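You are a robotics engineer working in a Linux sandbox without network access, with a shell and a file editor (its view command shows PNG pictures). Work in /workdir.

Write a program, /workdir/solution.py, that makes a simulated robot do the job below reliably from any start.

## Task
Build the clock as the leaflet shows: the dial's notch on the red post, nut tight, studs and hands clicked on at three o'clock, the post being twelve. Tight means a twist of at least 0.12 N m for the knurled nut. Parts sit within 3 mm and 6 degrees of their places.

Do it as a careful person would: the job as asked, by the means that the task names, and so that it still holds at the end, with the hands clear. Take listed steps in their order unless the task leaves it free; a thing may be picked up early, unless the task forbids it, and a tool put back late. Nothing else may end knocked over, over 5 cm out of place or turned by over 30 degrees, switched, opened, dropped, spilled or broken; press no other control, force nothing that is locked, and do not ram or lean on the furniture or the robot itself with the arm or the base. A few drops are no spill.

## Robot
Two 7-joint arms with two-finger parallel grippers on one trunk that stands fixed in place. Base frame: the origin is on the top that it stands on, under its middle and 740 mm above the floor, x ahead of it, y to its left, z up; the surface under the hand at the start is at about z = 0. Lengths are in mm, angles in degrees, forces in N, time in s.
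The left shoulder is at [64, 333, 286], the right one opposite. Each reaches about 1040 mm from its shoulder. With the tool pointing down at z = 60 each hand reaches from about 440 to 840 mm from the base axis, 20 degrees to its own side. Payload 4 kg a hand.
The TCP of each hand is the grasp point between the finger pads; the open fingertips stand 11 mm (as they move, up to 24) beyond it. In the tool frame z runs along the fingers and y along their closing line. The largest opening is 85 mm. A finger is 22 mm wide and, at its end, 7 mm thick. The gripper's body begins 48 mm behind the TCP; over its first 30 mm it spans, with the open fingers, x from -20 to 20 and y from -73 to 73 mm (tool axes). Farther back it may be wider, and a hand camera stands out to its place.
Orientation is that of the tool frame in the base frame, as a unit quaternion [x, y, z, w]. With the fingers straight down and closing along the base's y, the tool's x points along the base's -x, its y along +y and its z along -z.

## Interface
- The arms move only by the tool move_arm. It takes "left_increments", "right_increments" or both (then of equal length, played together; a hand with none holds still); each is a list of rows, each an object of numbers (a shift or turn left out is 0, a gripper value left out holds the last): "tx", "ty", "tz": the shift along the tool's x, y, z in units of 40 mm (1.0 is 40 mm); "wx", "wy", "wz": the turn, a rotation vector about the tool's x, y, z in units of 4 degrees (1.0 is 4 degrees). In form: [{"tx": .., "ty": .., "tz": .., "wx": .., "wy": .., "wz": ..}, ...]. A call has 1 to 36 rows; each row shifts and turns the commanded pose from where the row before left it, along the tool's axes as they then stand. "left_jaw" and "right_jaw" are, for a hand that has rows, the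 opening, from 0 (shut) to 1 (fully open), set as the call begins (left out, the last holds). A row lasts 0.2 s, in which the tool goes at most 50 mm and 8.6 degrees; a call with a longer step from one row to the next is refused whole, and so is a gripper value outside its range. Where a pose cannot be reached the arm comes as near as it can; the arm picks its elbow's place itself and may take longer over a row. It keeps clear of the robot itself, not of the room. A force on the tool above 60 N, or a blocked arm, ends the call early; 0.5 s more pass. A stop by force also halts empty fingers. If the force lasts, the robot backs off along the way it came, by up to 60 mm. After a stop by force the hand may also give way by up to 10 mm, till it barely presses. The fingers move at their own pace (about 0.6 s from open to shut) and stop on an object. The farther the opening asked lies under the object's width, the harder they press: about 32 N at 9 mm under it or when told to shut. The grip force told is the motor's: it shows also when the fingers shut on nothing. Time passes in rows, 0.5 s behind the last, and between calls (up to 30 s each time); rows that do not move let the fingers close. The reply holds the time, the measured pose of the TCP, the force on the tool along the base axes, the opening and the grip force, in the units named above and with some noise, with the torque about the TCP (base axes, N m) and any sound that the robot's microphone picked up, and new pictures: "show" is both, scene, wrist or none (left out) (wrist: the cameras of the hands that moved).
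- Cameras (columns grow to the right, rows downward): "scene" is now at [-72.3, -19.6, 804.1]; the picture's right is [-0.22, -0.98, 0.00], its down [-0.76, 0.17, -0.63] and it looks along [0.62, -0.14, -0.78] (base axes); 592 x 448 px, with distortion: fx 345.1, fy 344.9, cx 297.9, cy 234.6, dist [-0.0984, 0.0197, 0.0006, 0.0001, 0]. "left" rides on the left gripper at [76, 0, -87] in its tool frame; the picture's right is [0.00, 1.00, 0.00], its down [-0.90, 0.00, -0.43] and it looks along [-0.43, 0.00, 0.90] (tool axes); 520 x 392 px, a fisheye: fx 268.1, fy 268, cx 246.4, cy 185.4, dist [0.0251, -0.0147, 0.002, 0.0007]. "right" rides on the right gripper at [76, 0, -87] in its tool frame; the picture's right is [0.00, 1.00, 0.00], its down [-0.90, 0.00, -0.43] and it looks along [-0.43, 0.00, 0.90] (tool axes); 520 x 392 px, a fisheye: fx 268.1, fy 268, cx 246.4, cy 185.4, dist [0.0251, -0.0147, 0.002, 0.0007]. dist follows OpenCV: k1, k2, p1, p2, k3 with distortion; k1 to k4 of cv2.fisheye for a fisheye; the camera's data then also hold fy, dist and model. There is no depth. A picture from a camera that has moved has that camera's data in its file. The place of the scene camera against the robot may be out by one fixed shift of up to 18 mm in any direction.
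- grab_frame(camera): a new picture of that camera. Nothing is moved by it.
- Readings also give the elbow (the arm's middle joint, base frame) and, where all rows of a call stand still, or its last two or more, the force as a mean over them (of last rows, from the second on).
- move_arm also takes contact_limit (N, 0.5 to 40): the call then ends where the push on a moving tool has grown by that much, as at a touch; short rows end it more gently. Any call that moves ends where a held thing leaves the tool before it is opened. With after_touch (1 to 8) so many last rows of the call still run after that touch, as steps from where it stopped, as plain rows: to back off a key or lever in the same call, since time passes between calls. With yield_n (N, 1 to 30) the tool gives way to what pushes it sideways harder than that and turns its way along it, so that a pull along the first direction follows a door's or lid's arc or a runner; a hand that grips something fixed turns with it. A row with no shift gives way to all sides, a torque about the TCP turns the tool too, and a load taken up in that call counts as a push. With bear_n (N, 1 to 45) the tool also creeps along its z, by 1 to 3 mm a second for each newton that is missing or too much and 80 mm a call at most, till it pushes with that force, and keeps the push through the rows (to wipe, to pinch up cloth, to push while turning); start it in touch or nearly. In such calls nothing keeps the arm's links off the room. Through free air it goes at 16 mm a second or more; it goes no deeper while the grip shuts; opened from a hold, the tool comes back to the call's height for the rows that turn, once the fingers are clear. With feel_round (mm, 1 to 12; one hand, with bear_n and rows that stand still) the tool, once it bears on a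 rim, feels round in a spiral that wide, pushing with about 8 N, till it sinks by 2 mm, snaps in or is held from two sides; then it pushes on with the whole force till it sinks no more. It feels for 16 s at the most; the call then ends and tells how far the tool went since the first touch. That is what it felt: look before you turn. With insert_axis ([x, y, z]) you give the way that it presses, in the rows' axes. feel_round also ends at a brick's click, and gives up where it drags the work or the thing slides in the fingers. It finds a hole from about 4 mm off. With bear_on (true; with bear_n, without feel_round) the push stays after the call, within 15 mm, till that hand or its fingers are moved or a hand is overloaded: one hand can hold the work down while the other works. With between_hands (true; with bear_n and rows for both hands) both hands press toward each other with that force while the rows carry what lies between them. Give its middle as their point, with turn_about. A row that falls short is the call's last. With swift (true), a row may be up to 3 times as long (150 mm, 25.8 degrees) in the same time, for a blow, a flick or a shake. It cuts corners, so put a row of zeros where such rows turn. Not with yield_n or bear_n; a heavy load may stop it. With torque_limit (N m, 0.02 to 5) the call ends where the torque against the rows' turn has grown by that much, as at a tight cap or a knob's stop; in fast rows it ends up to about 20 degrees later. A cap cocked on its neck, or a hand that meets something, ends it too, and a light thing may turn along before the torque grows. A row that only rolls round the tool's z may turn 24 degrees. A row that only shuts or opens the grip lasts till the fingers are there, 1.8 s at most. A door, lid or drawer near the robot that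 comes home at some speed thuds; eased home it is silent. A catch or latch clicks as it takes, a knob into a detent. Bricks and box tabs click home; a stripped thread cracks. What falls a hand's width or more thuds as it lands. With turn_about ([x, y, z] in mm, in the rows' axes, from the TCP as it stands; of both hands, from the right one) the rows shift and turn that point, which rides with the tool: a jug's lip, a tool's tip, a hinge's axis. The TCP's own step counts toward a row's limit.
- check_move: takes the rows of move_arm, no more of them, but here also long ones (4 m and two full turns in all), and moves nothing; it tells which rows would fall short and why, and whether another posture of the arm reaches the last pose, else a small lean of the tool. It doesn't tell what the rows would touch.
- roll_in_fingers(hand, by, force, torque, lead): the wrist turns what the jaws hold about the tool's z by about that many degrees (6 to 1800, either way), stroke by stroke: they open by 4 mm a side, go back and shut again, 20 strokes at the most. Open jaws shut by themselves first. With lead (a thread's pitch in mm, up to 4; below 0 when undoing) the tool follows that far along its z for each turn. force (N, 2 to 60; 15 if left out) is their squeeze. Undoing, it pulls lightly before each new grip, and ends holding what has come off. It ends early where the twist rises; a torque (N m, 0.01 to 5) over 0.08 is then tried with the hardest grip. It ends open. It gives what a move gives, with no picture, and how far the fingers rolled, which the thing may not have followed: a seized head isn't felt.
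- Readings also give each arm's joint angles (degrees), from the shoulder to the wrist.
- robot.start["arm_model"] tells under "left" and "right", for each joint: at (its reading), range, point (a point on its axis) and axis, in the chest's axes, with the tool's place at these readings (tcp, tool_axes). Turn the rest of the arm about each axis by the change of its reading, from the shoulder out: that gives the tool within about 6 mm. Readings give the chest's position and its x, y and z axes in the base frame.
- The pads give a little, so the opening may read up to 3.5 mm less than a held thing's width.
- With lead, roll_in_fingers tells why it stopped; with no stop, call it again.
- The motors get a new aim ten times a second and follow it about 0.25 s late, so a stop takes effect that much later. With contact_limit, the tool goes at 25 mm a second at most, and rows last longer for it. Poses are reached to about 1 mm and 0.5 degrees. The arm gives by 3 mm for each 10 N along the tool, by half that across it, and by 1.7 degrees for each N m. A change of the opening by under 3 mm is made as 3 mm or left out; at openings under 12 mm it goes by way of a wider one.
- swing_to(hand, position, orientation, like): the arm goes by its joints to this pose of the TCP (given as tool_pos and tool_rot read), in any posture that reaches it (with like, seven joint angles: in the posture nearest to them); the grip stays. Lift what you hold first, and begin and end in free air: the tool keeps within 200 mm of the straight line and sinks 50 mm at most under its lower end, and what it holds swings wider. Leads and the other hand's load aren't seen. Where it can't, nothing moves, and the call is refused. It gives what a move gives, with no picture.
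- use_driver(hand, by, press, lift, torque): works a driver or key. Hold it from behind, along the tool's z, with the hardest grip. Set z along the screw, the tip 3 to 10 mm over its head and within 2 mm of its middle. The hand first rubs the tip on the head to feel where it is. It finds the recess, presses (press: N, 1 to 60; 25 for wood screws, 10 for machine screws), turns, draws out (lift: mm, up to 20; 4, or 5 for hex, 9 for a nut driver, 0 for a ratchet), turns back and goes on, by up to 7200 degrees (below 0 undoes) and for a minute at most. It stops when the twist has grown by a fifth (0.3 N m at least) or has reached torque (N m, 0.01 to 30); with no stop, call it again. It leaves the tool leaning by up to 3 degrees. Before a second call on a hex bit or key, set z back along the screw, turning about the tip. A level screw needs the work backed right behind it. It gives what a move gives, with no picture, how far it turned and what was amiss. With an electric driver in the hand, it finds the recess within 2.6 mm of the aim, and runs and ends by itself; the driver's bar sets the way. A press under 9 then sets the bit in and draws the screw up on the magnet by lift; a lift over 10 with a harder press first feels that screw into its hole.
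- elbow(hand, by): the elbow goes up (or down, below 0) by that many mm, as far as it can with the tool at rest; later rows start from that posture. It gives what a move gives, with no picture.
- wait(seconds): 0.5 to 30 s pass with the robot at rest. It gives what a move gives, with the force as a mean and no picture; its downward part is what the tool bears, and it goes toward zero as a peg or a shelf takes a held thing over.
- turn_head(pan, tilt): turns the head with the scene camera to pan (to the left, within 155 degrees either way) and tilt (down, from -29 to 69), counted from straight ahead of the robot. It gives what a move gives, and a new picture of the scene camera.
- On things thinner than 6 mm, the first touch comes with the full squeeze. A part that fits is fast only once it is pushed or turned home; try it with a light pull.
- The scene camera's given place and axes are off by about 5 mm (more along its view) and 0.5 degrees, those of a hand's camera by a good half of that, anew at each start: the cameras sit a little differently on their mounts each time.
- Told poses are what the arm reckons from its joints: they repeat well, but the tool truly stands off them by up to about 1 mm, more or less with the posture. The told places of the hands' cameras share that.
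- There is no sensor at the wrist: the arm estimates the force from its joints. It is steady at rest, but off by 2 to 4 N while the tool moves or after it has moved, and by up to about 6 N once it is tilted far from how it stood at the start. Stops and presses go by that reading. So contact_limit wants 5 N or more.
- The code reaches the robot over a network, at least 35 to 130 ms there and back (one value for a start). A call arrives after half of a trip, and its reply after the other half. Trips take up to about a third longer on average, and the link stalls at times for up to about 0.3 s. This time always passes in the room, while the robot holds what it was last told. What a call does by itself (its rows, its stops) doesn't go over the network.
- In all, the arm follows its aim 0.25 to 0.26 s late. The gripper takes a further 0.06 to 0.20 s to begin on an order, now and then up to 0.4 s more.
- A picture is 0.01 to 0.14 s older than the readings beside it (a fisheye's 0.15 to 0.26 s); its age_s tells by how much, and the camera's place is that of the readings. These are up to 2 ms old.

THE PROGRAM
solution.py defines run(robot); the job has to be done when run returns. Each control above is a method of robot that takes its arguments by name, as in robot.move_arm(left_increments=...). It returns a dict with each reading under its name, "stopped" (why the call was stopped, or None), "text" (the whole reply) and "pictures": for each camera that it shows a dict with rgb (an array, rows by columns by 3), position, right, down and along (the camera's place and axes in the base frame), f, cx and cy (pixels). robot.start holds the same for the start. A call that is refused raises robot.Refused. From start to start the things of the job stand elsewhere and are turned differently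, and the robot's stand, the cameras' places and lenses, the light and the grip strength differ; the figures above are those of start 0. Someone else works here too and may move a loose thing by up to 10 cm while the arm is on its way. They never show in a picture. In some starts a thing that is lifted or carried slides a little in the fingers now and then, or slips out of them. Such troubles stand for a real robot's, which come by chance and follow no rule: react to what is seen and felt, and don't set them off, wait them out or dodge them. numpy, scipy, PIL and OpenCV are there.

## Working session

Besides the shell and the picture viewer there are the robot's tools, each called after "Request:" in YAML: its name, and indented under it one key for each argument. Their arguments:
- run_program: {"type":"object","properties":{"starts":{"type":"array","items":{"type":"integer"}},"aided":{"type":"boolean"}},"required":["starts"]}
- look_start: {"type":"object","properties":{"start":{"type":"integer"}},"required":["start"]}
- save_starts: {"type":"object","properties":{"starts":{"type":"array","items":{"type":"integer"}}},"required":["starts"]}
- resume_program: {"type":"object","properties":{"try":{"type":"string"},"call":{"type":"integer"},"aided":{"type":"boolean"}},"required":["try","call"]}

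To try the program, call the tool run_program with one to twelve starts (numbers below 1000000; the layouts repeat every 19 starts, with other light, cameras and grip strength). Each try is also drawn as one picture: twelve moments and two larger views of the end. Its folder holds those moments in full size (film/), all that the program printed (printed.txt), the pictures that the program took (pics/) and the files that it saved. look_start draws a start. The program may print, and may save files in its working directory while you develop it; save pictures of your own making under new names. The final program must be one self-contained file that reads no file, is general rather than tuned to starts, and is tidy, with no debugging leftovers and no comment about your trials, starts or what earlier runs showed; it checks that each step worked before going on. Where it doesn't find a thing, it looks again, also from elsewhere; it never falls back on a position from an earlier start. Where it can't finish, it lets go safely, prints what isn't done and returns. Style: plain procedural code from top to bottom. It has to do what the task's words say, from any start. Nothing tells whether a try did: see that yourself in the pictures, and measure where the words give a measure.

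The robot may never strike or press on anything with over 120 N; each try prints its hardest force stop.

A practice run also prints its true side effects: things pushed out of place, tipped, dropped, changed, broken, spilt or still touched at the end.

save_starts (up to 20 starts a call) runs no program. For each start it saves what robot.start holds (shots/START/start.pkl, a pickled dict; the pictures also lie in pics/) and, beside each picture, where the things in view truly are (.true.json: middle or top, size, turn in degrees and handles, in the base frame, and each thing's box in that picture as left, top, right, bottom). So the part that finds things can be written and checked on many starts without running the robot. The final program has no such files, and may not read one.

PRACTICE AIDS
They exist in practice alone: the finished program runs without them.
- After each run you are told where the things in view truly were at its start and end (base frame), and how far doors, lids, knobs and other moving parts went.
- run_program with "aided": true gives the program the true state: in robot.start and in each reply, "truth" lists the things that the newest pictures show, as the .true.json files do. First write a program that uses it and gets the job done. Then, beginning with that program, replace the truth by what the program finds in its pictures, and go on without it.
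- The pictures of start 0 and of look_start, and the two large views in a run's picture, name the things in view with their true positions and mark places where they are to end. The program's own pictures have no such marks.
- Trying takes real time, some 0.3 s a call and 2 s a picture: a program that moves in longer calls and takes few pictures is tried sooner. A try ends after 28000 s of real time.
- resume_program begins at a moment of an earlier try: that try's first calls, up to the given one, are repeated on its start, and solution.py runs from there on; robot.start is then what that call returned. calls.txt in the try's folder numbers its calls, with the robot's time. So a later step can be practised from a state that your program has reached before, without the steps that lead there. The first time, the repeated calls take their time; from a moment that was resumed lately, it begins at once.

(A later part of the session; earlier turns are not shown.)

```bash
cd /workdir; ls; wc -l src/*.py; cat src/a_core.py
```

```text
b1.py
build.py
cal0.npy
e1.py
e2.py
e3.py
e4.py
e5.py
e6.py
e7.py
geo.py
k1.py
kin.py
lib0.py
m1.py
m2.py
m3.py
m4.py
m5.py
mont.py
mounts.pkl
mv.py
off.py
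pics
runs
shots
solution.py
src
start0
t1.py
t2.py
t3.py
t4.py
t5.py
v
  282 src/a_core.py
  103 src/b_fit.py
   54 src/c_jig.py
  103 src/d_parts.py
   35 src/f_dial.py
   40 src/zdev.py
  617 total
"""Builds the poured wall clock in its jig, in the leaflet's order.

Lengths are in mm, angles in degrees, forces in N. A "place" is [x, y, z, yaw] in the base frame.
"""
import cv2
import numpy as np
from scipy.ndimage import map_coordinates, uniform_filter1d
from scipy.spatial.transform import Rotation

# The robot.
SHOULDER = {"right": np.array([60.0, -333.0]), "left": np.array([60.0, 333.0])}
UP = np.array([0.0, 0.0, 1.0])
TRAVEL_Z = 135.0            # TCP height at which a held part clears everything on the board

# The work.
BOARD_Z = 6.0
HOLE_RADIUS = 68.75         # of the stud holes in the dial, and of the jig's posts under them

# Everything that the program knows while it runs.
known = {}


class Trouble(Exception):
    """A step that cannot be completed."""


# ---------------------------------------------------------------- geometry

def heading(angle):
    return np.array([np.cos(np.radians(angle)), np.sin(np.radians(angle)), 0.0])


def angle_of(vector):
    return np.degrees(np.arctan2(vector[1], vector[0]))


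def wrap(angle, period=360.0):
    return (angle + period / 2) % period - period / 2


def turn(vector):
    """Rotation matrix of a rotation vector in degrees."""
    return Rotation.from_rotvec(vector, degrees=True).as_matrix()


def turn_vector(matrix):
    return Rotation.from_matrix(matrix).as_rotvec(degrees=True)


def at(xy, z):
    return np.array([xy[0], xy[1], z], float)


def apart(a, b):
    return float(np.hypot(a[0] - b[0], a[1] - b[1]))


def to_base(place, points):
    return np.asarray(points, float) @ turn(UP * place[3]).T + place[:3]


def to_local(place, points):
    return (np.asarray(points, float) - place[:3]) @ turn(UP * place[3])


def downward(yaw, lean=0.0):
    """Tool pointing down, its camera looking along yaw, the fingers leaning that way by lean."""
    return turn(UP * yaw) @ turn([0.0, 180.0 - lean, 0.0])


# ---------------------------------------------------------------- moving the arms

def command(name, **arguments):
    known["reply"] = getattr(known["robot"], name)(**{key: value for key, value in arguments.items() if value is not None})
    return known["reply"]


def pose(hand="right"):
    reply = known["reply"]
    return np.array(reply[hand + "_tool_pos"], float), Rotation.from_quat(reply[hand + "_tool_rot"]).as_matrix()


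def gap(hand="right"):
    return known["reply"][hand + "_finger_gap"]


def force(hand="right"):
    return np.array(known["reply"][hand + "_ft_force"], float)


def tip_reach(opening):
    """How far the fingertips stand beyond the TCP at this opening."""
    return np.sqrt(57.4 ** 2 - (opening / 2 - 5.4) ** 2) - 33.1


def follow(hand, poses, step=45.0, swing=8.0, still=0, jaw=None, **options):
    """Goes through the poses on straight lines, from the pose last commanded."""
    position, rotation = known["aim"][hand]
    rows = []
    for goal, goal_rotation in poses:
        spin = turn_vector(rotation.T @ goal_rotation)
        count = int(max(np.linalg.norm(goal - position) / step, np.linalg.norm(spin) / swing)) + 1
        for i in range(count):
            shift = (rotation @ turn(spin * i / count)).T @ (goal - position) / count
            values = np.r_[shift / 40, spin / count / 4]
            rows.append(dict(zip(("tx", "ty", "tz", "wx", "wy", "wz"), map(float, values))))
        position, rotation = np.array(goal, float), goal_rotation
    rows += [{}] * still
    if jaw is not None:
        options[hand + "_jaw"] = float(np.clip(jaw / 85, 0, 1))
    known["aim"][hand] = position, rotation
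    for first in range(0, len(rows), 36):
        reply = command("move_arm", **{hand + "_increments": rows[first:first + 36]}, **options)
        if reply["stopped"]:
            known["aim"][hand] = pose(hand)
            break
    return reply


def move(position, rotation=None, hand="right", **options):
    rotation = known["aim"][hand][1] if rotation is None else rotation
    return follow(hand, [(np.array(position, float), rotation)], **options)


def shift(vector, hand="right", **options):
    return move(known["aim"][hand][0] + vector, None, hand, **options)


def off_goal(position, rotation, hand="right"):
    now, now_rotation = pose(hand)
    return np.linalg.norm(now - position), np.linalg.norm(turn_vector(now_rotation.T @ rotation))


def approach(position, rotation, lifts=(14.0, 7.0, 0.0), limit=8):
    """Comes down to a pose in steps, taking out after each what the arm is off. False where it touches on the way."""
    trim = np.zeros(3)
    for number, lift in enumerate(lifts):
        goal = position + lift * UP
        step = 30 if number == 0 else 2.5
        if move(goal + trim, rotation, step=step, contact_limit=limit if number else None)["stopped"]:
            return False
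        trim = np.clip(trim + 0.7 * (goal - pose()[0]) / (1 + 0.4 * number), -2, 2)
    return True


def set_jaw(opening, hand="right"):
    shift(np.zeros(3), hand, jaw=opening, still=2)


def roll_of(yaw, position, hand="right"):
    """The yaw of a downward tool against its arm; the wrist covers about 15 to 345 of it."""
    return (yaw - angle_of(position[:2] - SHOULDER[hand])) % 360


def spin(angle, **options):
    """Turns the downward tool about the upright through its fingers."""
    position, rotation = known["aim"]["right"]
    follow("right", [(position, turn(UP * angle * part) @ rotation) for part in (0.34, 0.67, 1.0)], swing=22, **options)


def travel(position, yaw, lean=0.0, hand="right", height=TRAVEL_Z, **options):
    """Takes the downward tool over everything to a new pose, rolling the way that the wrist allows."""
    start, rotation = known["aim"][hand]
    start_yaw = angle_of(rotation[:, 1]) - 90
    first, last = roll_of(start_yaw, start, hand), roll_of(yaw, position, hand)
    a, b = at(start, max(start[2], height)), at(position, max(position[2], height))
    poses = [(a, rotation)] if a[2] > start[2] else []
    for part in (0.34, 0.67, 1.0):
        point = a + (b - a) * part
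        way = angle_of(point[:2] - SHOULDER[hand]) + first + (last - first) * part
        poses.append((point, downward(way, lean * part)))
    if b[2] > position[2]:
        poses.append((np.array(position, float), downward(yaw, lean)))
    reply = follow(hand, poses, **options)
    distance, angle = off_goal(position, downward(yaw, lean), hand)
    if distance > 4 or angle > 2:
        known["aim"][hand] = pose(hand)
        return False
    return not reply["stopped"]


# ---------------------------------------------------------------- the cameras

def view_of(picture, camera):
    axes = np.array([picture["right"], picture["down"], picture["along"]], float).T
    view = dict(picture, camera=camera, axes=Rotation.from_matrix(axes).as_matrix())
    view["image"] = cv2.GaussianBlur(np.asarray(picture["rgb"], np.float32), (0, 0), 0.6)
    view["free"] = np.ones(view["image"].shape[:2], np.uint8)
    if camera != "scene":
        view["tool"], view["gap"] = pose(camera), gap(camera)
        mask_gripper(view)
    return view


def look(camera="right"):
    return view_of(known["robot"].grab_frame(camera=camera)["pictures"][camera], camera)


def camera_pose(view):
    """The told pose of the camera, corrected by what was measured of its mount."""
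    mount = view["mount"] if "mount" in view else known["mount"][view["camera"]]
    return view["position"] + view["axes"] @ mount[:3], view["axes"] @ turn(mount[3:])


def project(view, points):
    origin, axes = camera_pose(view)
    q, k = (np.asarray(points, float) - origin) @ axes, view["dist"]
    radius = np.maximum(np.hypot(q[..., 0], q[..., 1]), 1e-9)
    if view["model"] == "fisheye":
        bent = np.minimum(np.arctan2(radius, q[..., 2]), 1.6)
        bent = bent * np.polyval([k[3], k[2], k[1], k[0], 1], bent ** 2)
    else:
        bent = np.minimum(radius / np.maximum(q[..., 2], 1e-3), 3.0)
        bent = bent * np.polyval([k[1], k[0], 1], bent ** 2)
    scale = bent / radius
    return np.stack([view["f"] * scale * q[..., 0] + view["cx"], view["fy"] * scale * q[..., 1] + view["cy"]], -1)


def mask_gripper(view):
    """Marks the pixels that the gripper and the lens's rim hide."""
    position, rotation = view["tool"]
    half, tip = view["gap"] / 2, tip_reach(view["gap"])
    hidden = np.zeros_like(view["free"])
    boxes = [(-22, 22, -76, 76, -85, -45)]
    for side in (1, -1):
        boxes.append((-12, 12, side * (half - 1), side * (half + 9), tip - 38, tip + 1))
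        boxes.append((-12, 12, side * (half + 5), side * (half + 16), tip - 38, tip - 14))
        boxes.append((-20, 20, side * (half - 1), side * 76, -50, tip - 36))
    for box in boxes:
        corners = np.array(np.meshgrid(*[np.linspace(box[i], box[i + 1], 4) for i in (0, 2, 4)])).reshape(3, -1).T
        hull = cv2.convexHull(np.round(project(view, corners @ rotation.T + position)).astype(np.int32))
        cv2.fillConvexPoly(hidden, hull, 1)
    rows, columns = np.indices(hidden.shape)
    hidden[np.hypot(columns - view["cx"], rows - view["cy"]) > 285] = 1
    view["free"] = 1 - cv2.dilate(hidden, np.ones((7, 7), np.uint8))


def sample(image, pixels):
    return map_coordinates(image, [pixels[..., 1], pixels[..., 0]], order=1, mode="constant")


def top_view(view, image, middle, z, half, scale):
    """An image of this view as seen on the level z from above: rows along y, columns along x."""
    steps = np.arange(-half, half + scale / 2, scale)
    x, y = np.meshgrid(middle[0] + steps, middle[1] + steps)
    points = np.stack([x, y, np.full_like(x, z)], -1)
    pixels = project(view, points)
    return sample(image, pixels), sample(view["free"].astype(np.float32), pixels) > 0.99, points


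def match(view, image, middle, z, half, scale, pattern, size, yaws):
    """The place where pattern(x, y) lies best on the image, and how strongly it shows there.

    The pattern is +1 where the image should be high and -1 where it should be low."""
    top, seen, points = top_view(view, image, middle, z, half, scale)
    steps = np.arange(-int(size / scale), int(size / scale) + 1) * scale
    x, y = np.meshgrid(steps, steps)
    top, seen, best = (top * seen).astype(np.float32), seen.astype(np.float32), (None, -np.inf)
    for yaw in yaws:
        c, s, _ = heading(yaw)
        signs = pattern(c * x + s * y, c * y - s * x)
        score, share = 0.0, 1.0
        for sign in (1, -1):
            kernel = (signs == sign).astype(np.float32) / np.sum(signs == sign)
            weight = cv2.filter2D(seen, -1, kernel, borderType=cv2.BORDER_CONSTANT)
            score = score + sign * cv2.filter2D(top, -1, kernel, borderType=cv2.BORDER_CONSTANT) / np.maximum(weight, 0.01)
            share = np.minimum(share, weight)
        score = np.where(share > 0.55, score, -np.inf)
        index = np.unravel_index(np.argmax(score), score.shape)
        if score[index] > best[1]:
            best = np.r_[points[index], yaw], float(score[index])
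    return best


def in_box(x, y, half_x, half_y):
    return ((np.abs(x) <= half_x) & (np.abs(y) <= half_y)).astype(int)


def warmth(view):
    """Red over blue, as a logarithm: high on wood and brass, low on the blue board."""
    return np.log((view["image"][..., 0] + 8) / (view["image"][..., 2] + 8))
```

```bash
cd /workdir; cat src/b_fit.py src/c_jig.py
```

```text
def brightness(view):
    return np.sqrt(view["image"].mean(2) / 255)


def darkness(view):
    return -brightness(view)


def red_light(view):
    return view["image"][..., 0] / 255


def yellowness(view):
    return view["image"] @ [1, 1, -2] / (view["image"].sum(2) + 30)


def redness(view):
    return np.log((view["image"][..., 0] + 8) / (view["image"][..., 1] + 8))


# ---------------------------------------------------------------- fitting outlines to pictures
# An outline has a row for each edge point: x, y, z, the outward direction, and the wall's depth below it.

def ring(radius, z, wall=0.0, middle=(0.0, 0.0), count=28):
    """A round edge; a radius below zero makes it the edge of a hole."""
    angles = np.arange(count) * 360 / count
    out = np.c_[np.cos(np.radians(angles)), np.sin(np.radians(angles))]
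    return np.c_[middle + radius * out, np.full(count, z), angles, np.full(count, wall)]


def path(corners, z, wall=0.0, spacing=4.0):
    """Straight edges through these corners, with the thing on their left."""
    rows = []
    for a, b in zip(np.array(corners[:-1], float), np.array(corners[1:], float)):
        count = max(int(apart(a, b) / spacing), 1)
        rows += [[*(a + (b - a) * (i + 1) / (count + 1)), z, angle_of(b - a) - 90, wall] for i in range(count)]
    return np.array(rows)


def box(half_x, half_y, z, wall=0.0, spacing=4.0):
    return path([(half_x, -half_y), (half_x, half_y), (-half_x, half_y), (-half_x, -half_y), (half_x, -half_y)],
                z, wall, spacing)


def draw(view, outline, place):
    """The pixels of an outline at a place, and the outward direction at each of them.

    A wall that faces the camera shows its foot. Two more values in the place tilt the thing."""
    rotation = turn(UP * place[3]) if len(place) == 4 else turn([*place[4:6], 0]) @ turn(UP * place[3])
    angles = np.radians(outline[:, 3])
    out = np.c_[np.cos(angles), np.sin(angles), 0 * angles] @ rotation.T
    points = outline[:, :3] @ rotation.T + place[:3]
    facing = np.sum((camera_pose(view)[0] - points) * out, 1) > 0
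    points = points - np.outer(facing * outline[:, 4], rotation[:, 2])
    pixels = project(view, points)
    along = project(view, points + 0.1 * np.cross(rotation[:, 2], out)) - pixels
    return pixels, np.c_[-along[:, 1], along[:, 0]] / np.linalg.norm(along, axis=1, keepdims=True)


def find_edges(view, image, pixels, out, width):
    """Where the image falls most steeply across an outline: the pixels, the fall, and which ones are in sight."""
    steps = np.arange(-width - 1, width + 1.01, 0.25)
    grid = pixels[:, None] + out[:, None] * steps[:, None]
    values = sample(image, grid)
    fall = values[:, :-6] - values[:, 6:]
    rows, best = np.arange(len(pixels)), np.clip(fall.argmax(1), 1, fall.shape[1] - 2)
    a, b, c = fall[rows, best - 1], fall[rows, best], fall[rows, best + 1]
    offset = steps[3 + best] + 0.125 * np.clip((a - c) / np.minimum(a - 2 * b + c, -1e-9), -2, 2)
    seen = sample(view["free"].astype(np.float32), grid[:, ::4]).min(1) > 0.5
    return pixels + out * offset[:, None], np.where((b >= a) & (b >= c), b, 0.0), seen


def fit(views, layer, drawing, start, spread, widths, least=0.02):
    """The values for which drawing(view, values) lies on the edges of the views' layer, and the share that does.

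    spread says how far each value may be from its start; widths are the pixels searched in each round."""
    values, spread = np.array(start, float), np.array(spread, float)
    images, free, share = [layer(view) for view in views], np.flatnonzero(spread), 0.0
    for width in widths:
        drawn = [drawing(view, values) for view in views]
        found = [find_edges(view, image, *lines, width) for view, image, lines in zip(views, images, drawn)]
        pixels, out = (np.concatenate(part) for part in zip(*drawn))
        edges, fall, seen = (np.concatenate(part) for part in zip(*found))
        slopes = []
        for index in free:
            moved = values + 0.01 * (np.arange(len(values)) == index)
            change = np.concatenate([drawing(view, moved)[0] for view in views]) - pixels
            slopes.append(np.clip(np.sum(change * out, 1) / 0.01, -30, 30))
        slopes, miss, good = np.array(slopes).T, np.sum((edges - pixels) * out, 1), seen & (fall > least)
        step = np.zeros(len(free))
        for _ in range(5):
            weight = good / np.hypot(1, (miss - slopes @ step) / (0.3 * width)) / 0.6
            step = np.linalg.lstsq(np.r_[slopes * weight[:, None], np.diag(1 / spread[free])],
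                                   np.r_[miss * weight, ((start - values) / np.maximum(spread, 1e-9))[free]], rcond=None)[0]
        values[free] += step
        share = np.sum(good & (np.abs(miss - slopes @ step) < 0.7)) / max(np.sum(seen), 0.25 * len(seen))
    return values, float(share)


def fit_place(views, layer, outline, place, spread, widths=(4, 3, 2, 1.5), least=0.02):
    return fit(views, layer, lambda view, values: draw(view, outline, values), place, spread, widths, least)


# ---------------------------------------------------------------- the board and the jig

JIG_RIM = np.vstack([box(36.8, 36.8, 43)] + [ring(7, 55, middle=HOLE_RADIUS * heading(a)[:2], count=16) for a in (0, 90, 180, 270)])


def find_board():
    """Finds the blue board in a picture of the scene camera."""
    def pattern(x, y):
        return 2 * in_box(x, y, 380, 167) - in_box(x, y, 410, 197) - in_box(x, y, 340, 127)

    view = look("scene")
    place, score = match(view, -np.clip(warmth(view), -0.8, 0.8), [650, -300], BOARD_Z, 750, 6, pattern, 460, np.arange(46, 226, 2))
    known["board"] = place


def find_jig():
    """Finds the jig from above the board, then measures it and the mount of the right camera from four sides."""
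    def pattern(x, y):
        return 2 * in_box(x, y, 35, 35) - in_box(x, y, 54, 54)

    yaw = known["board"][3] - 90
    travel(to_base(known["board"], [100, 0, 310]), yaw, still=2, jaw=85)
    view = look()
    place, score = match(view, np.clip(warmth(view), -0.3, 0.5), known["board"], 43, 400, 3, pattern, 78, np.arange(0, 90, 5))
    views = []
    for way, z in ((0, 150), (90, 110), (180, 100), (270, 130)):
        travel(at(place, z) + heading(yaw + way) * (54 - 0.4 * z), yaw + way, still=2)
        views.append(dict(look(), index=len(views)))
    known["jig"], known["mount"]["right"], share = calibrate(views, np.r_[place[:2], 0, place[3]])
    known["jig"][3] = twelve_way(views, known["jig"])
    print("jig", known["jig"], known["mount"]["right"], share)


def calibrate(views, jig, jig_spread=(20, 20, 0, 10)):
    """The jig's place and the camera's mount that fit these views; each view may be a little off as well."""
    def drawing(outline):
        return lambda view, values: draw(dict(view, mount=values[4:10] + np.r_[values[10:].reshape(-1, 3)[view["index"]], 0, 0, 0]),
                                         outline, values[:4])

    count = 3 * len(views)
    values, _ = fit(views, warmth, drawing(box(36.8, 36.8, 43, 23)), np.r_[jig, np.zeros(6 + count)],
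                    [*jig_spread, 6, 6, 6, 0, 0, 0] + [0] * count, (18, 10, 6), 0.05)
    values, share = fit(views, red_light, drawing(JIG_RIM), values,
                        [*jig_spread, 6, 6, 6, 0.5, 0.5, 0.5] + [0.4] * count, (5, 4, 3, 2, 1.5, 1.5))
    return values[:4], values[4:10], share


def twelve_way(views, jig):
    """The direction from the jig's middle to its red post."""
    ways = jig[3] + np.arange(4) * 90
    reds = [sum(sample(redness(view), project(view, at(jig, 62) + 82 * heading(way))[None])[0] for view in views) for way in ways]
    return wrap(ways[np.argmax(reds)])
```

```bash
cd /workdir; cat src/d_parts.py src/f_dial.py src/zdev.py build.py off.py mv.py
```

```text
# ---------------------------------------------------------------- the parts

def hand_shape(tip, widest, half_width):
    """The outline of a clock hand that points along x from its hub."""
    return np.vstack([ring(6, 5.5, 2, count=24)[[4, 5, 6, 7, 8, 16, 17, 18, 19, 20]],
                      path([(-7, 3.2), (-16, 3.2), (-16, -3.2), (-7, -3.2)], 5.5, 2, 2),
                      path([(7, -3.2), (widest, -half_width), (tip, 0), (widest, half_width), (7, 3.2)], 5.5, 2, 3)])


# Each part's place is the middle of its underside (a stud's: of its head). turns: the angle by which its looks repeat.
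PARTS = {
    "movement": dict(outline=box(27.8, 27.8, 15.6, 15.2), layer=darkness, width=56, height=16, turns=90),
    "rubber washer": dict(outline=ring(10.8, 2.5, 2.5), layer=darkness, width=22, height=2.5, turns=0),
    "brass washer": dict(outline=ring(7.8, 1.6, 1.6), layer=yellowness, width=16, height=1.6, turns=0),
    "nut": dict(outline=ring(7.3, 8, 7.5), layer=yellowness, width=15, height=8, turns=0),
    "stud": dict(outline=ring(5.6, 8, 7.5), layer=yellowness, width=12, height=8, turns=0),
    "hour hand": dict(outline=hand_shape(45, 24, 5.5), layer=darkness, width=12, height=5.5, turns=360),
    "minute hand": dict(outline=hand_shape(64, 35, 4.2), layer=darkness, width=12, height=5.5, turns=360),
}

# What is fixed on the board, in the board's axes: middle, half sizes and top.
RACK, BAR = (265, -17, 66, 12, 18), (270, -92, 45, 4, 16)
HAND_RESTS = [(204, 61, 31, 7, 24), (214, 116, 41, 7, 24)]
PEDESTAL = (-225, 22, 36)


def look_twice(point, z, jaw=85):
    """Two views of a point from opposite sides."""
    yaw = tool_yaw()
    bearing = angle_of(point[:2] - SHOULDER["right"])
    roll = np.clip(roll_of(yaw, known["aim"]["right"][0]), 30, 330)
    roll = min(roll, 150) if roll < 180 else max(roll, 210)
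    travel(at(point, z), bearing + roll, still=2, jaw=jaw)
    views = [look()]
    spin(180 if roll < 180 else -180, still=2)
    return views + [look()]


def tool_yaw():
    return angle_of(known["aim"]["right"][1][:, 1]) - 90


def measure(name, views, guess):
    """A part's place as two views show it, and the share of its outline that they show there."""
    part = PARTS[name]
    free = 8 if part["turns"] else 0
    place, _ = fit_place(views, part["layer"], part["outline"], guess, [5, 5, 2, free], (8, 5, 3))
    return fit_place(views, part["layer"], part["outline"], place, [3, 3, 4, free], (3, 2, 2))


def slab(place, x, y, half_x, half_y, z, spacing=2.0):
    """Points that cover the top of a block."""
    xs, ys = (np.linspace(-half, half, int(2 * half / spacing) + 2) for half in (half_x, half_y))
    return to_base(place, [(x + a, y + b, z) for a in xs for b in ys])


def brass_around(views, place, own_radius):
    """Points on the brass things round a place: where no view that sees the point shows anything else."""
    brass, sighted = True, False
    for view in views:
        top, seen, points = top_view(view, yellowness(view) - board_yellow(view), place, place[2] + 3, 50, 1.0)
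        brass, sighted = brass & ((top > 0.55) | ~seen), sighted | seen
    solid = cv2.morphologyEx((brass & sighted).astype(np.uint8), cv2.MORPH_OPEN, np.ones((4, 4), np.uint8))
    points = points[cv2.dilate(solid, np.ones((3, 3), np.uint8)) > 0]
    points[:, 2] = known["board"][2] + np.where(on_fixture(points, RACK), 26, 19)
    return points[np.hypot(*(points - place[:3]).T[:2]) > own_radius + 2]


def board_yellow(view):
    return np.percentile(yellowness(view)[view["free"] > 0], 15)


def on_fixture(points, fixture, margin=0.0):
    x, y = to_local(known["board"], points).T[:2]
    return in_box(x - fixture[0], y - fixture[1], fixture[2] + margin, fixture[3] + margin) > 0


def clearance(points, position, rotation, inner, opening):
    """The least distance of these points from the gripper, its fingers anywhere between two openings."""
    x, y, z = ((points - position) @ rotation).T
    back, half = tip_reach(inner) - z, opening / 2
    half_x = np.interp(back, [20, 37, 48, 85, 100, 115], [11, 14, 20, 20, 38, 48])
    half_y = np.interp(back, [10, 18, 37, 48, 85, 100, 115], [half + 7.5, half + 14, half + 19, half + 33, 64 + half / 5, 64, 50])
    between = np.minimum(inner / 2 - np.abs(y), 68 - back)
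    return float(np.min(np.max([np.abs(x) - half_x, np.abs(y) - half_y, between, -back], 0), initial=50))


def choose_grasp(name, place, obstacles, tips, yaws, slides=(0, -3, 3, -5, 5, -7, 7), spares=(10, 7, 5)):
    """The freest way to take a part with the fingertips at a height: (room, yaw, TCP, opening)."""
    width, options = PARTS[name]["width"], []
    obstacles = obstacles[np.hypot(*(obstacles - place[:3]).T[:2]) < 110]
    for yaw in yaws:
        if not 25 < roll_of(yaw, place) < 335:
            continue
        for slide in slides:
            for spare in spares:
                position = at(place, tips + tip_reach(width)) + slide * heading(yaw)
                room = clearance(obstacles, position, downward(yaw), width, width + spare)
                merit = min(room, 4) - 0.2 * abs(slide) - 0.3 * (spares[0] - spare) - 0.002 * abs(wrap(yaw - tool_yaw()))
                options.append((merit, room, yaw, position, width + spare))
    return max(options, key=lambda option: option[0])[1:]


# ---------------------------------------------------------------- the dial

DIAL = np.vstack([ring(84.7, 6, 6, count=72)[2:-1]]
                 + [ring(-3.75, 6, middle=HOLE_RADIUS * heading(a)[:2], count=10) for a in (90, 180, 270)])
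PINCH_DEPTH = 20.0


def measure_dial(view, guess):
    """The dial's place, its yaw pointing to the red notch."""
    place, _ = fit_place([view], brightness, ring(84.7, 6, 6, count=72), guess, [10, 10, 0, 0], (14, 8, 4))
    ways = np.arange(360)
    rim = np.array([[at(place, place[2] + 6) + radius * heading(way) for way in ways] for radius in (76, 78, 80, 82)])
    red = uniform_filter1d(sample(redness(view), project(view, rim)).mean(0), 11, mode="wrap")
    place[3] = red.argmax()
    return fit_place([view], brightness, DIAL, place, [3, 3, 0, 5])


def pinching(way, tilt):
    """Tool pointing along way and down by tilt, one finger above the other, its camera on the left."""
    along, side = heading(way) * np.cos(np.radians(tilt)) - UP * np.sin(np.radians(tilt)), heading(way + 90)
    return np.c_[side, np.cross(along, side), along]


def wedge_gap(angle):
    """The opening at which fingers that stand at this angle to the dial touch both of its faces."""
    return (6 + PINCH_DEPTH * np.sin(np.radians(angle))) / np.cos(np.radians(angle))


def rim_pose(dial, way, lifted, tilt):
    """The tool's pose at the near rim while the dial is tipped by lifted over the far edge of its pedestal."""
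    rotation, opening = pinching(way, tilt), wedge_gap(tilt - lifted)
    corner = dial[:3] + 35 * heading(way) - 120 * pinching(way, lifted)[:, 2]
    return corner + rotation @ [0, opening / 2, PINCH_DEPTH - tip_reach(opening)], rotation


# ---- development hooks
import pickle as _pk, sys as _sys
np.set_printoptions(linewidth=200, suppress=True, precision=2)
_look, _command, _print = look, command, print
_log = open("log.txt", "w")
def log(*a): _print(*a, file=_log, flush=True)
def print(*a): log(*a); _print(*a)
def _state(): return {k: x for k, x in known.items() if k not in ("robot", "reply")}
def _truth(r):
    if "truth" in r: known["truth"] = r["truth"]
def tru(name):
    return [t for t in known.get("truth", []) if t["name"] == name]
def look(camera="right"):
    r = known["robot"].grab_frame(camera=camera); _truth(r)
    v = view_of(r["pictures"][camera], camera)
    n = known["npic"] = known.get("npic", 0) + 1
    d = {k: x for k, x in v.items() if k not in ("image", "free")}
    known["ncall"] = known.get("ncall", 0) + 1
    d["known"] = _state()
    d["who"] = [_sys._getframe(i).f_code.co_name for i in (1, 2)]
    _pk.dump(d, open("v%03d.pkl" % n, "wb"))
    log("   [%d] pic %d %s %s" % (known["ncall"], n, camera, d["who"]))
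    return v
def command(name, **a):
    known["ncall"] = known.get("ncall", 0) + 1
    r = _command(name, **a)
    h = "left" if ("left_increments" in a or a.get("hand") == "left") else "right"
    opts = {k.replace("_increments", "").replace("contact_limit", "cl"): (len(x) if k.endswith("increments") else (round(x, 2) if isinstance(x, float) else x)) for k, x in a.items() if k not in ("position", "orientation", "like") and x is not None}
    extra = {k: x for k, x in r.items() if not k.startswith(("left", "right", "chest", "head")) and k not in ("text", "pictures", "t", "stopped", "truth")}
    e = pose(h)[0] - known["aim"][h][0]
    log("   [%d] t%.0f %s%s p%s e%s F%s g%s %s %s" % (known["ncall"], r["t"], "" if name == "move_arm" else name, str(opts).replace("'", ""), r[h + "_tool_pos"], np.round(e, 1), r[h + "_ft_force"], r[h + "_finger_gap"], (r["stopped"] or "")[:250], str(extra)[:500] if extra else ""))
    open("texts.txt", "a").write("[%d] %s\n" % (known["ncall"], r["text"]))
    return r
def mark(label):
    _pk.dump(_state(), open("state_%s.pkl" % label, "wb")); log("== mark", label, "call", known.get("ncall", 0))
def begin(robot, path=None):
    known.update(robot=robot, reply=robot.start, mount={c: np.zeros(6) for c in ("left", "right", "scene")})
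    known["aim"] = {h: pose(h) for h in ("left", "right")}
    _truth(robot.start)
    if path: known.update(_pk.loads(path))
"""build.py exp.py [run label]: solution.py = src + dev hooks + experiment"""
import sys,glob,pickle
s=''.join(open(f).read() for f in sorted(glob.glob('/workdir/src/[a-y]_*.py')))
if len(sys.argv)>1:
    s+='\n'+open('/workdir/src/zdev.py').read()
    st=None
    if len(sys.argv)>2:
        d=pickle.load(open(glob.glob(f'/workdir/runs/{sys.argv[2]}*/state_{sys.argv[3]}.pkl')[0],'rb')); st=pickle.dumps(d); print('resume at call',d['ncall'])
    s+=f'\nSTATE={st!r}\nLABEL={(sys.argv[3] if st else None)!r}\n'+open(sys.argv[1]).read()
open('/workdir/solution.py','w').write(s.rstrip('\n')+'\n')
compile(s,'solution.py','exec')
"""offline helpers: load the program's source and saved views"""
import pickle,glob,sys,cv2,numpy as np,time
np.set_printoptions(linewidth=200,suppress=True,precision=2)
for _f in sorted(glob.glob('/workdir/src/[a-y]_*.py')): exec(compile(open(_f).read(),_f,'exec'))
from mont import mont
known['mount']={c:np.zeros(6) for c in ('left','right','scene')}
def R(run): return run if '/' in run else glob.glob(f'/workdir/runs/{run}')[0]
def V(run,i,use=False):
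    v=pickle.load(open(f'{R(run)}/v{i:03d}.pkl','rb'))
    v["image"]=cv2.GaussianBlur(np.asarray(v["rgb"],np.float32),(0,0),0.6); v["free"]=np.ones(v["image"].shape[:2],np.uint8)
    if use: known.update(v['known'])
    if v['camera']!='scene': mask_gripper(v)
    return v
def TR(run):
    T={}
    for t in pickle.load(open(R(run)+'/truth.pkl','rb')).values(): T.setdefault(t['name'],[]).append(t)
    return T
def over(v,pix,sc=4,half=None,mid=None,mask=False):
    pix=np.concatenate(pix) if isinstance(pix,list) else pix
    im=v['rgb'][:,:,::-1].copy()
    if mask: im[v['free']==0]=im[v['free']==0]//2+np.array([40,0,0],np.uint8)
    mid=(pix.min(0)+pix.max(0))/2 if mid is None else np.array(mid,float)
    half=int((pix.max(0)-pix.min(0)).max()/2+8) if half is None else half
    o=np.round(mid).astype(int)-half
    im=cv2.warpAffine(im,np.array([[sc,0,-o[0]*sc],[0,sc,-o[1]*sc]],float),(int(2*half*sc),int(2*half*sc)),flags=cv2.INTER_CUBIC)
    for u in (pix-o)*sc: cv2.circle(im,(int(round(u[0])),int(round(u[1]))),1,(0,255,0),-1)
    return im
RUNS=['006_start1','006_start12']+['007_start%d'%s for s in (4,7,13,14,15,18)]
import sys,pickle,glob,cv2,numpy as np
from mont import mont
def rgb(f): return pickle.load(open(f,'rb'))['rgb'][:,:,::-1].copy()
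def show(run,ids,out,cols=3,scale=1,crop=None):
    L=[]
    import os
    for i in [i for i in ids if os.path.exists(f'runs/{run}/v{i:03d}.pkl')]:
        im=rgb(f'runs/{run}/v{i:03d}.pkl')
        if crop: im=im[crop[1]:crop[3],crop[0]:crop[2]]
        im=cv2.resize(im,None,fx=scale,fy=scale,interpolation=cv2.INTER_CUBIC)
        cv2.putText(im,str(i),(3,14),0,0.5,(0,255,255),1); L.append(im)
    mont(L,out,cols)
if __name__=='__main__':
    a=sys.argv
    show(a[1],eval(a[2]),'v/m.png',int(a[3]) if len(a)>3 else 3,float(a[4]) if len(a)>4 else 1,eval(a[5]) if len(a)>5 else None)
```

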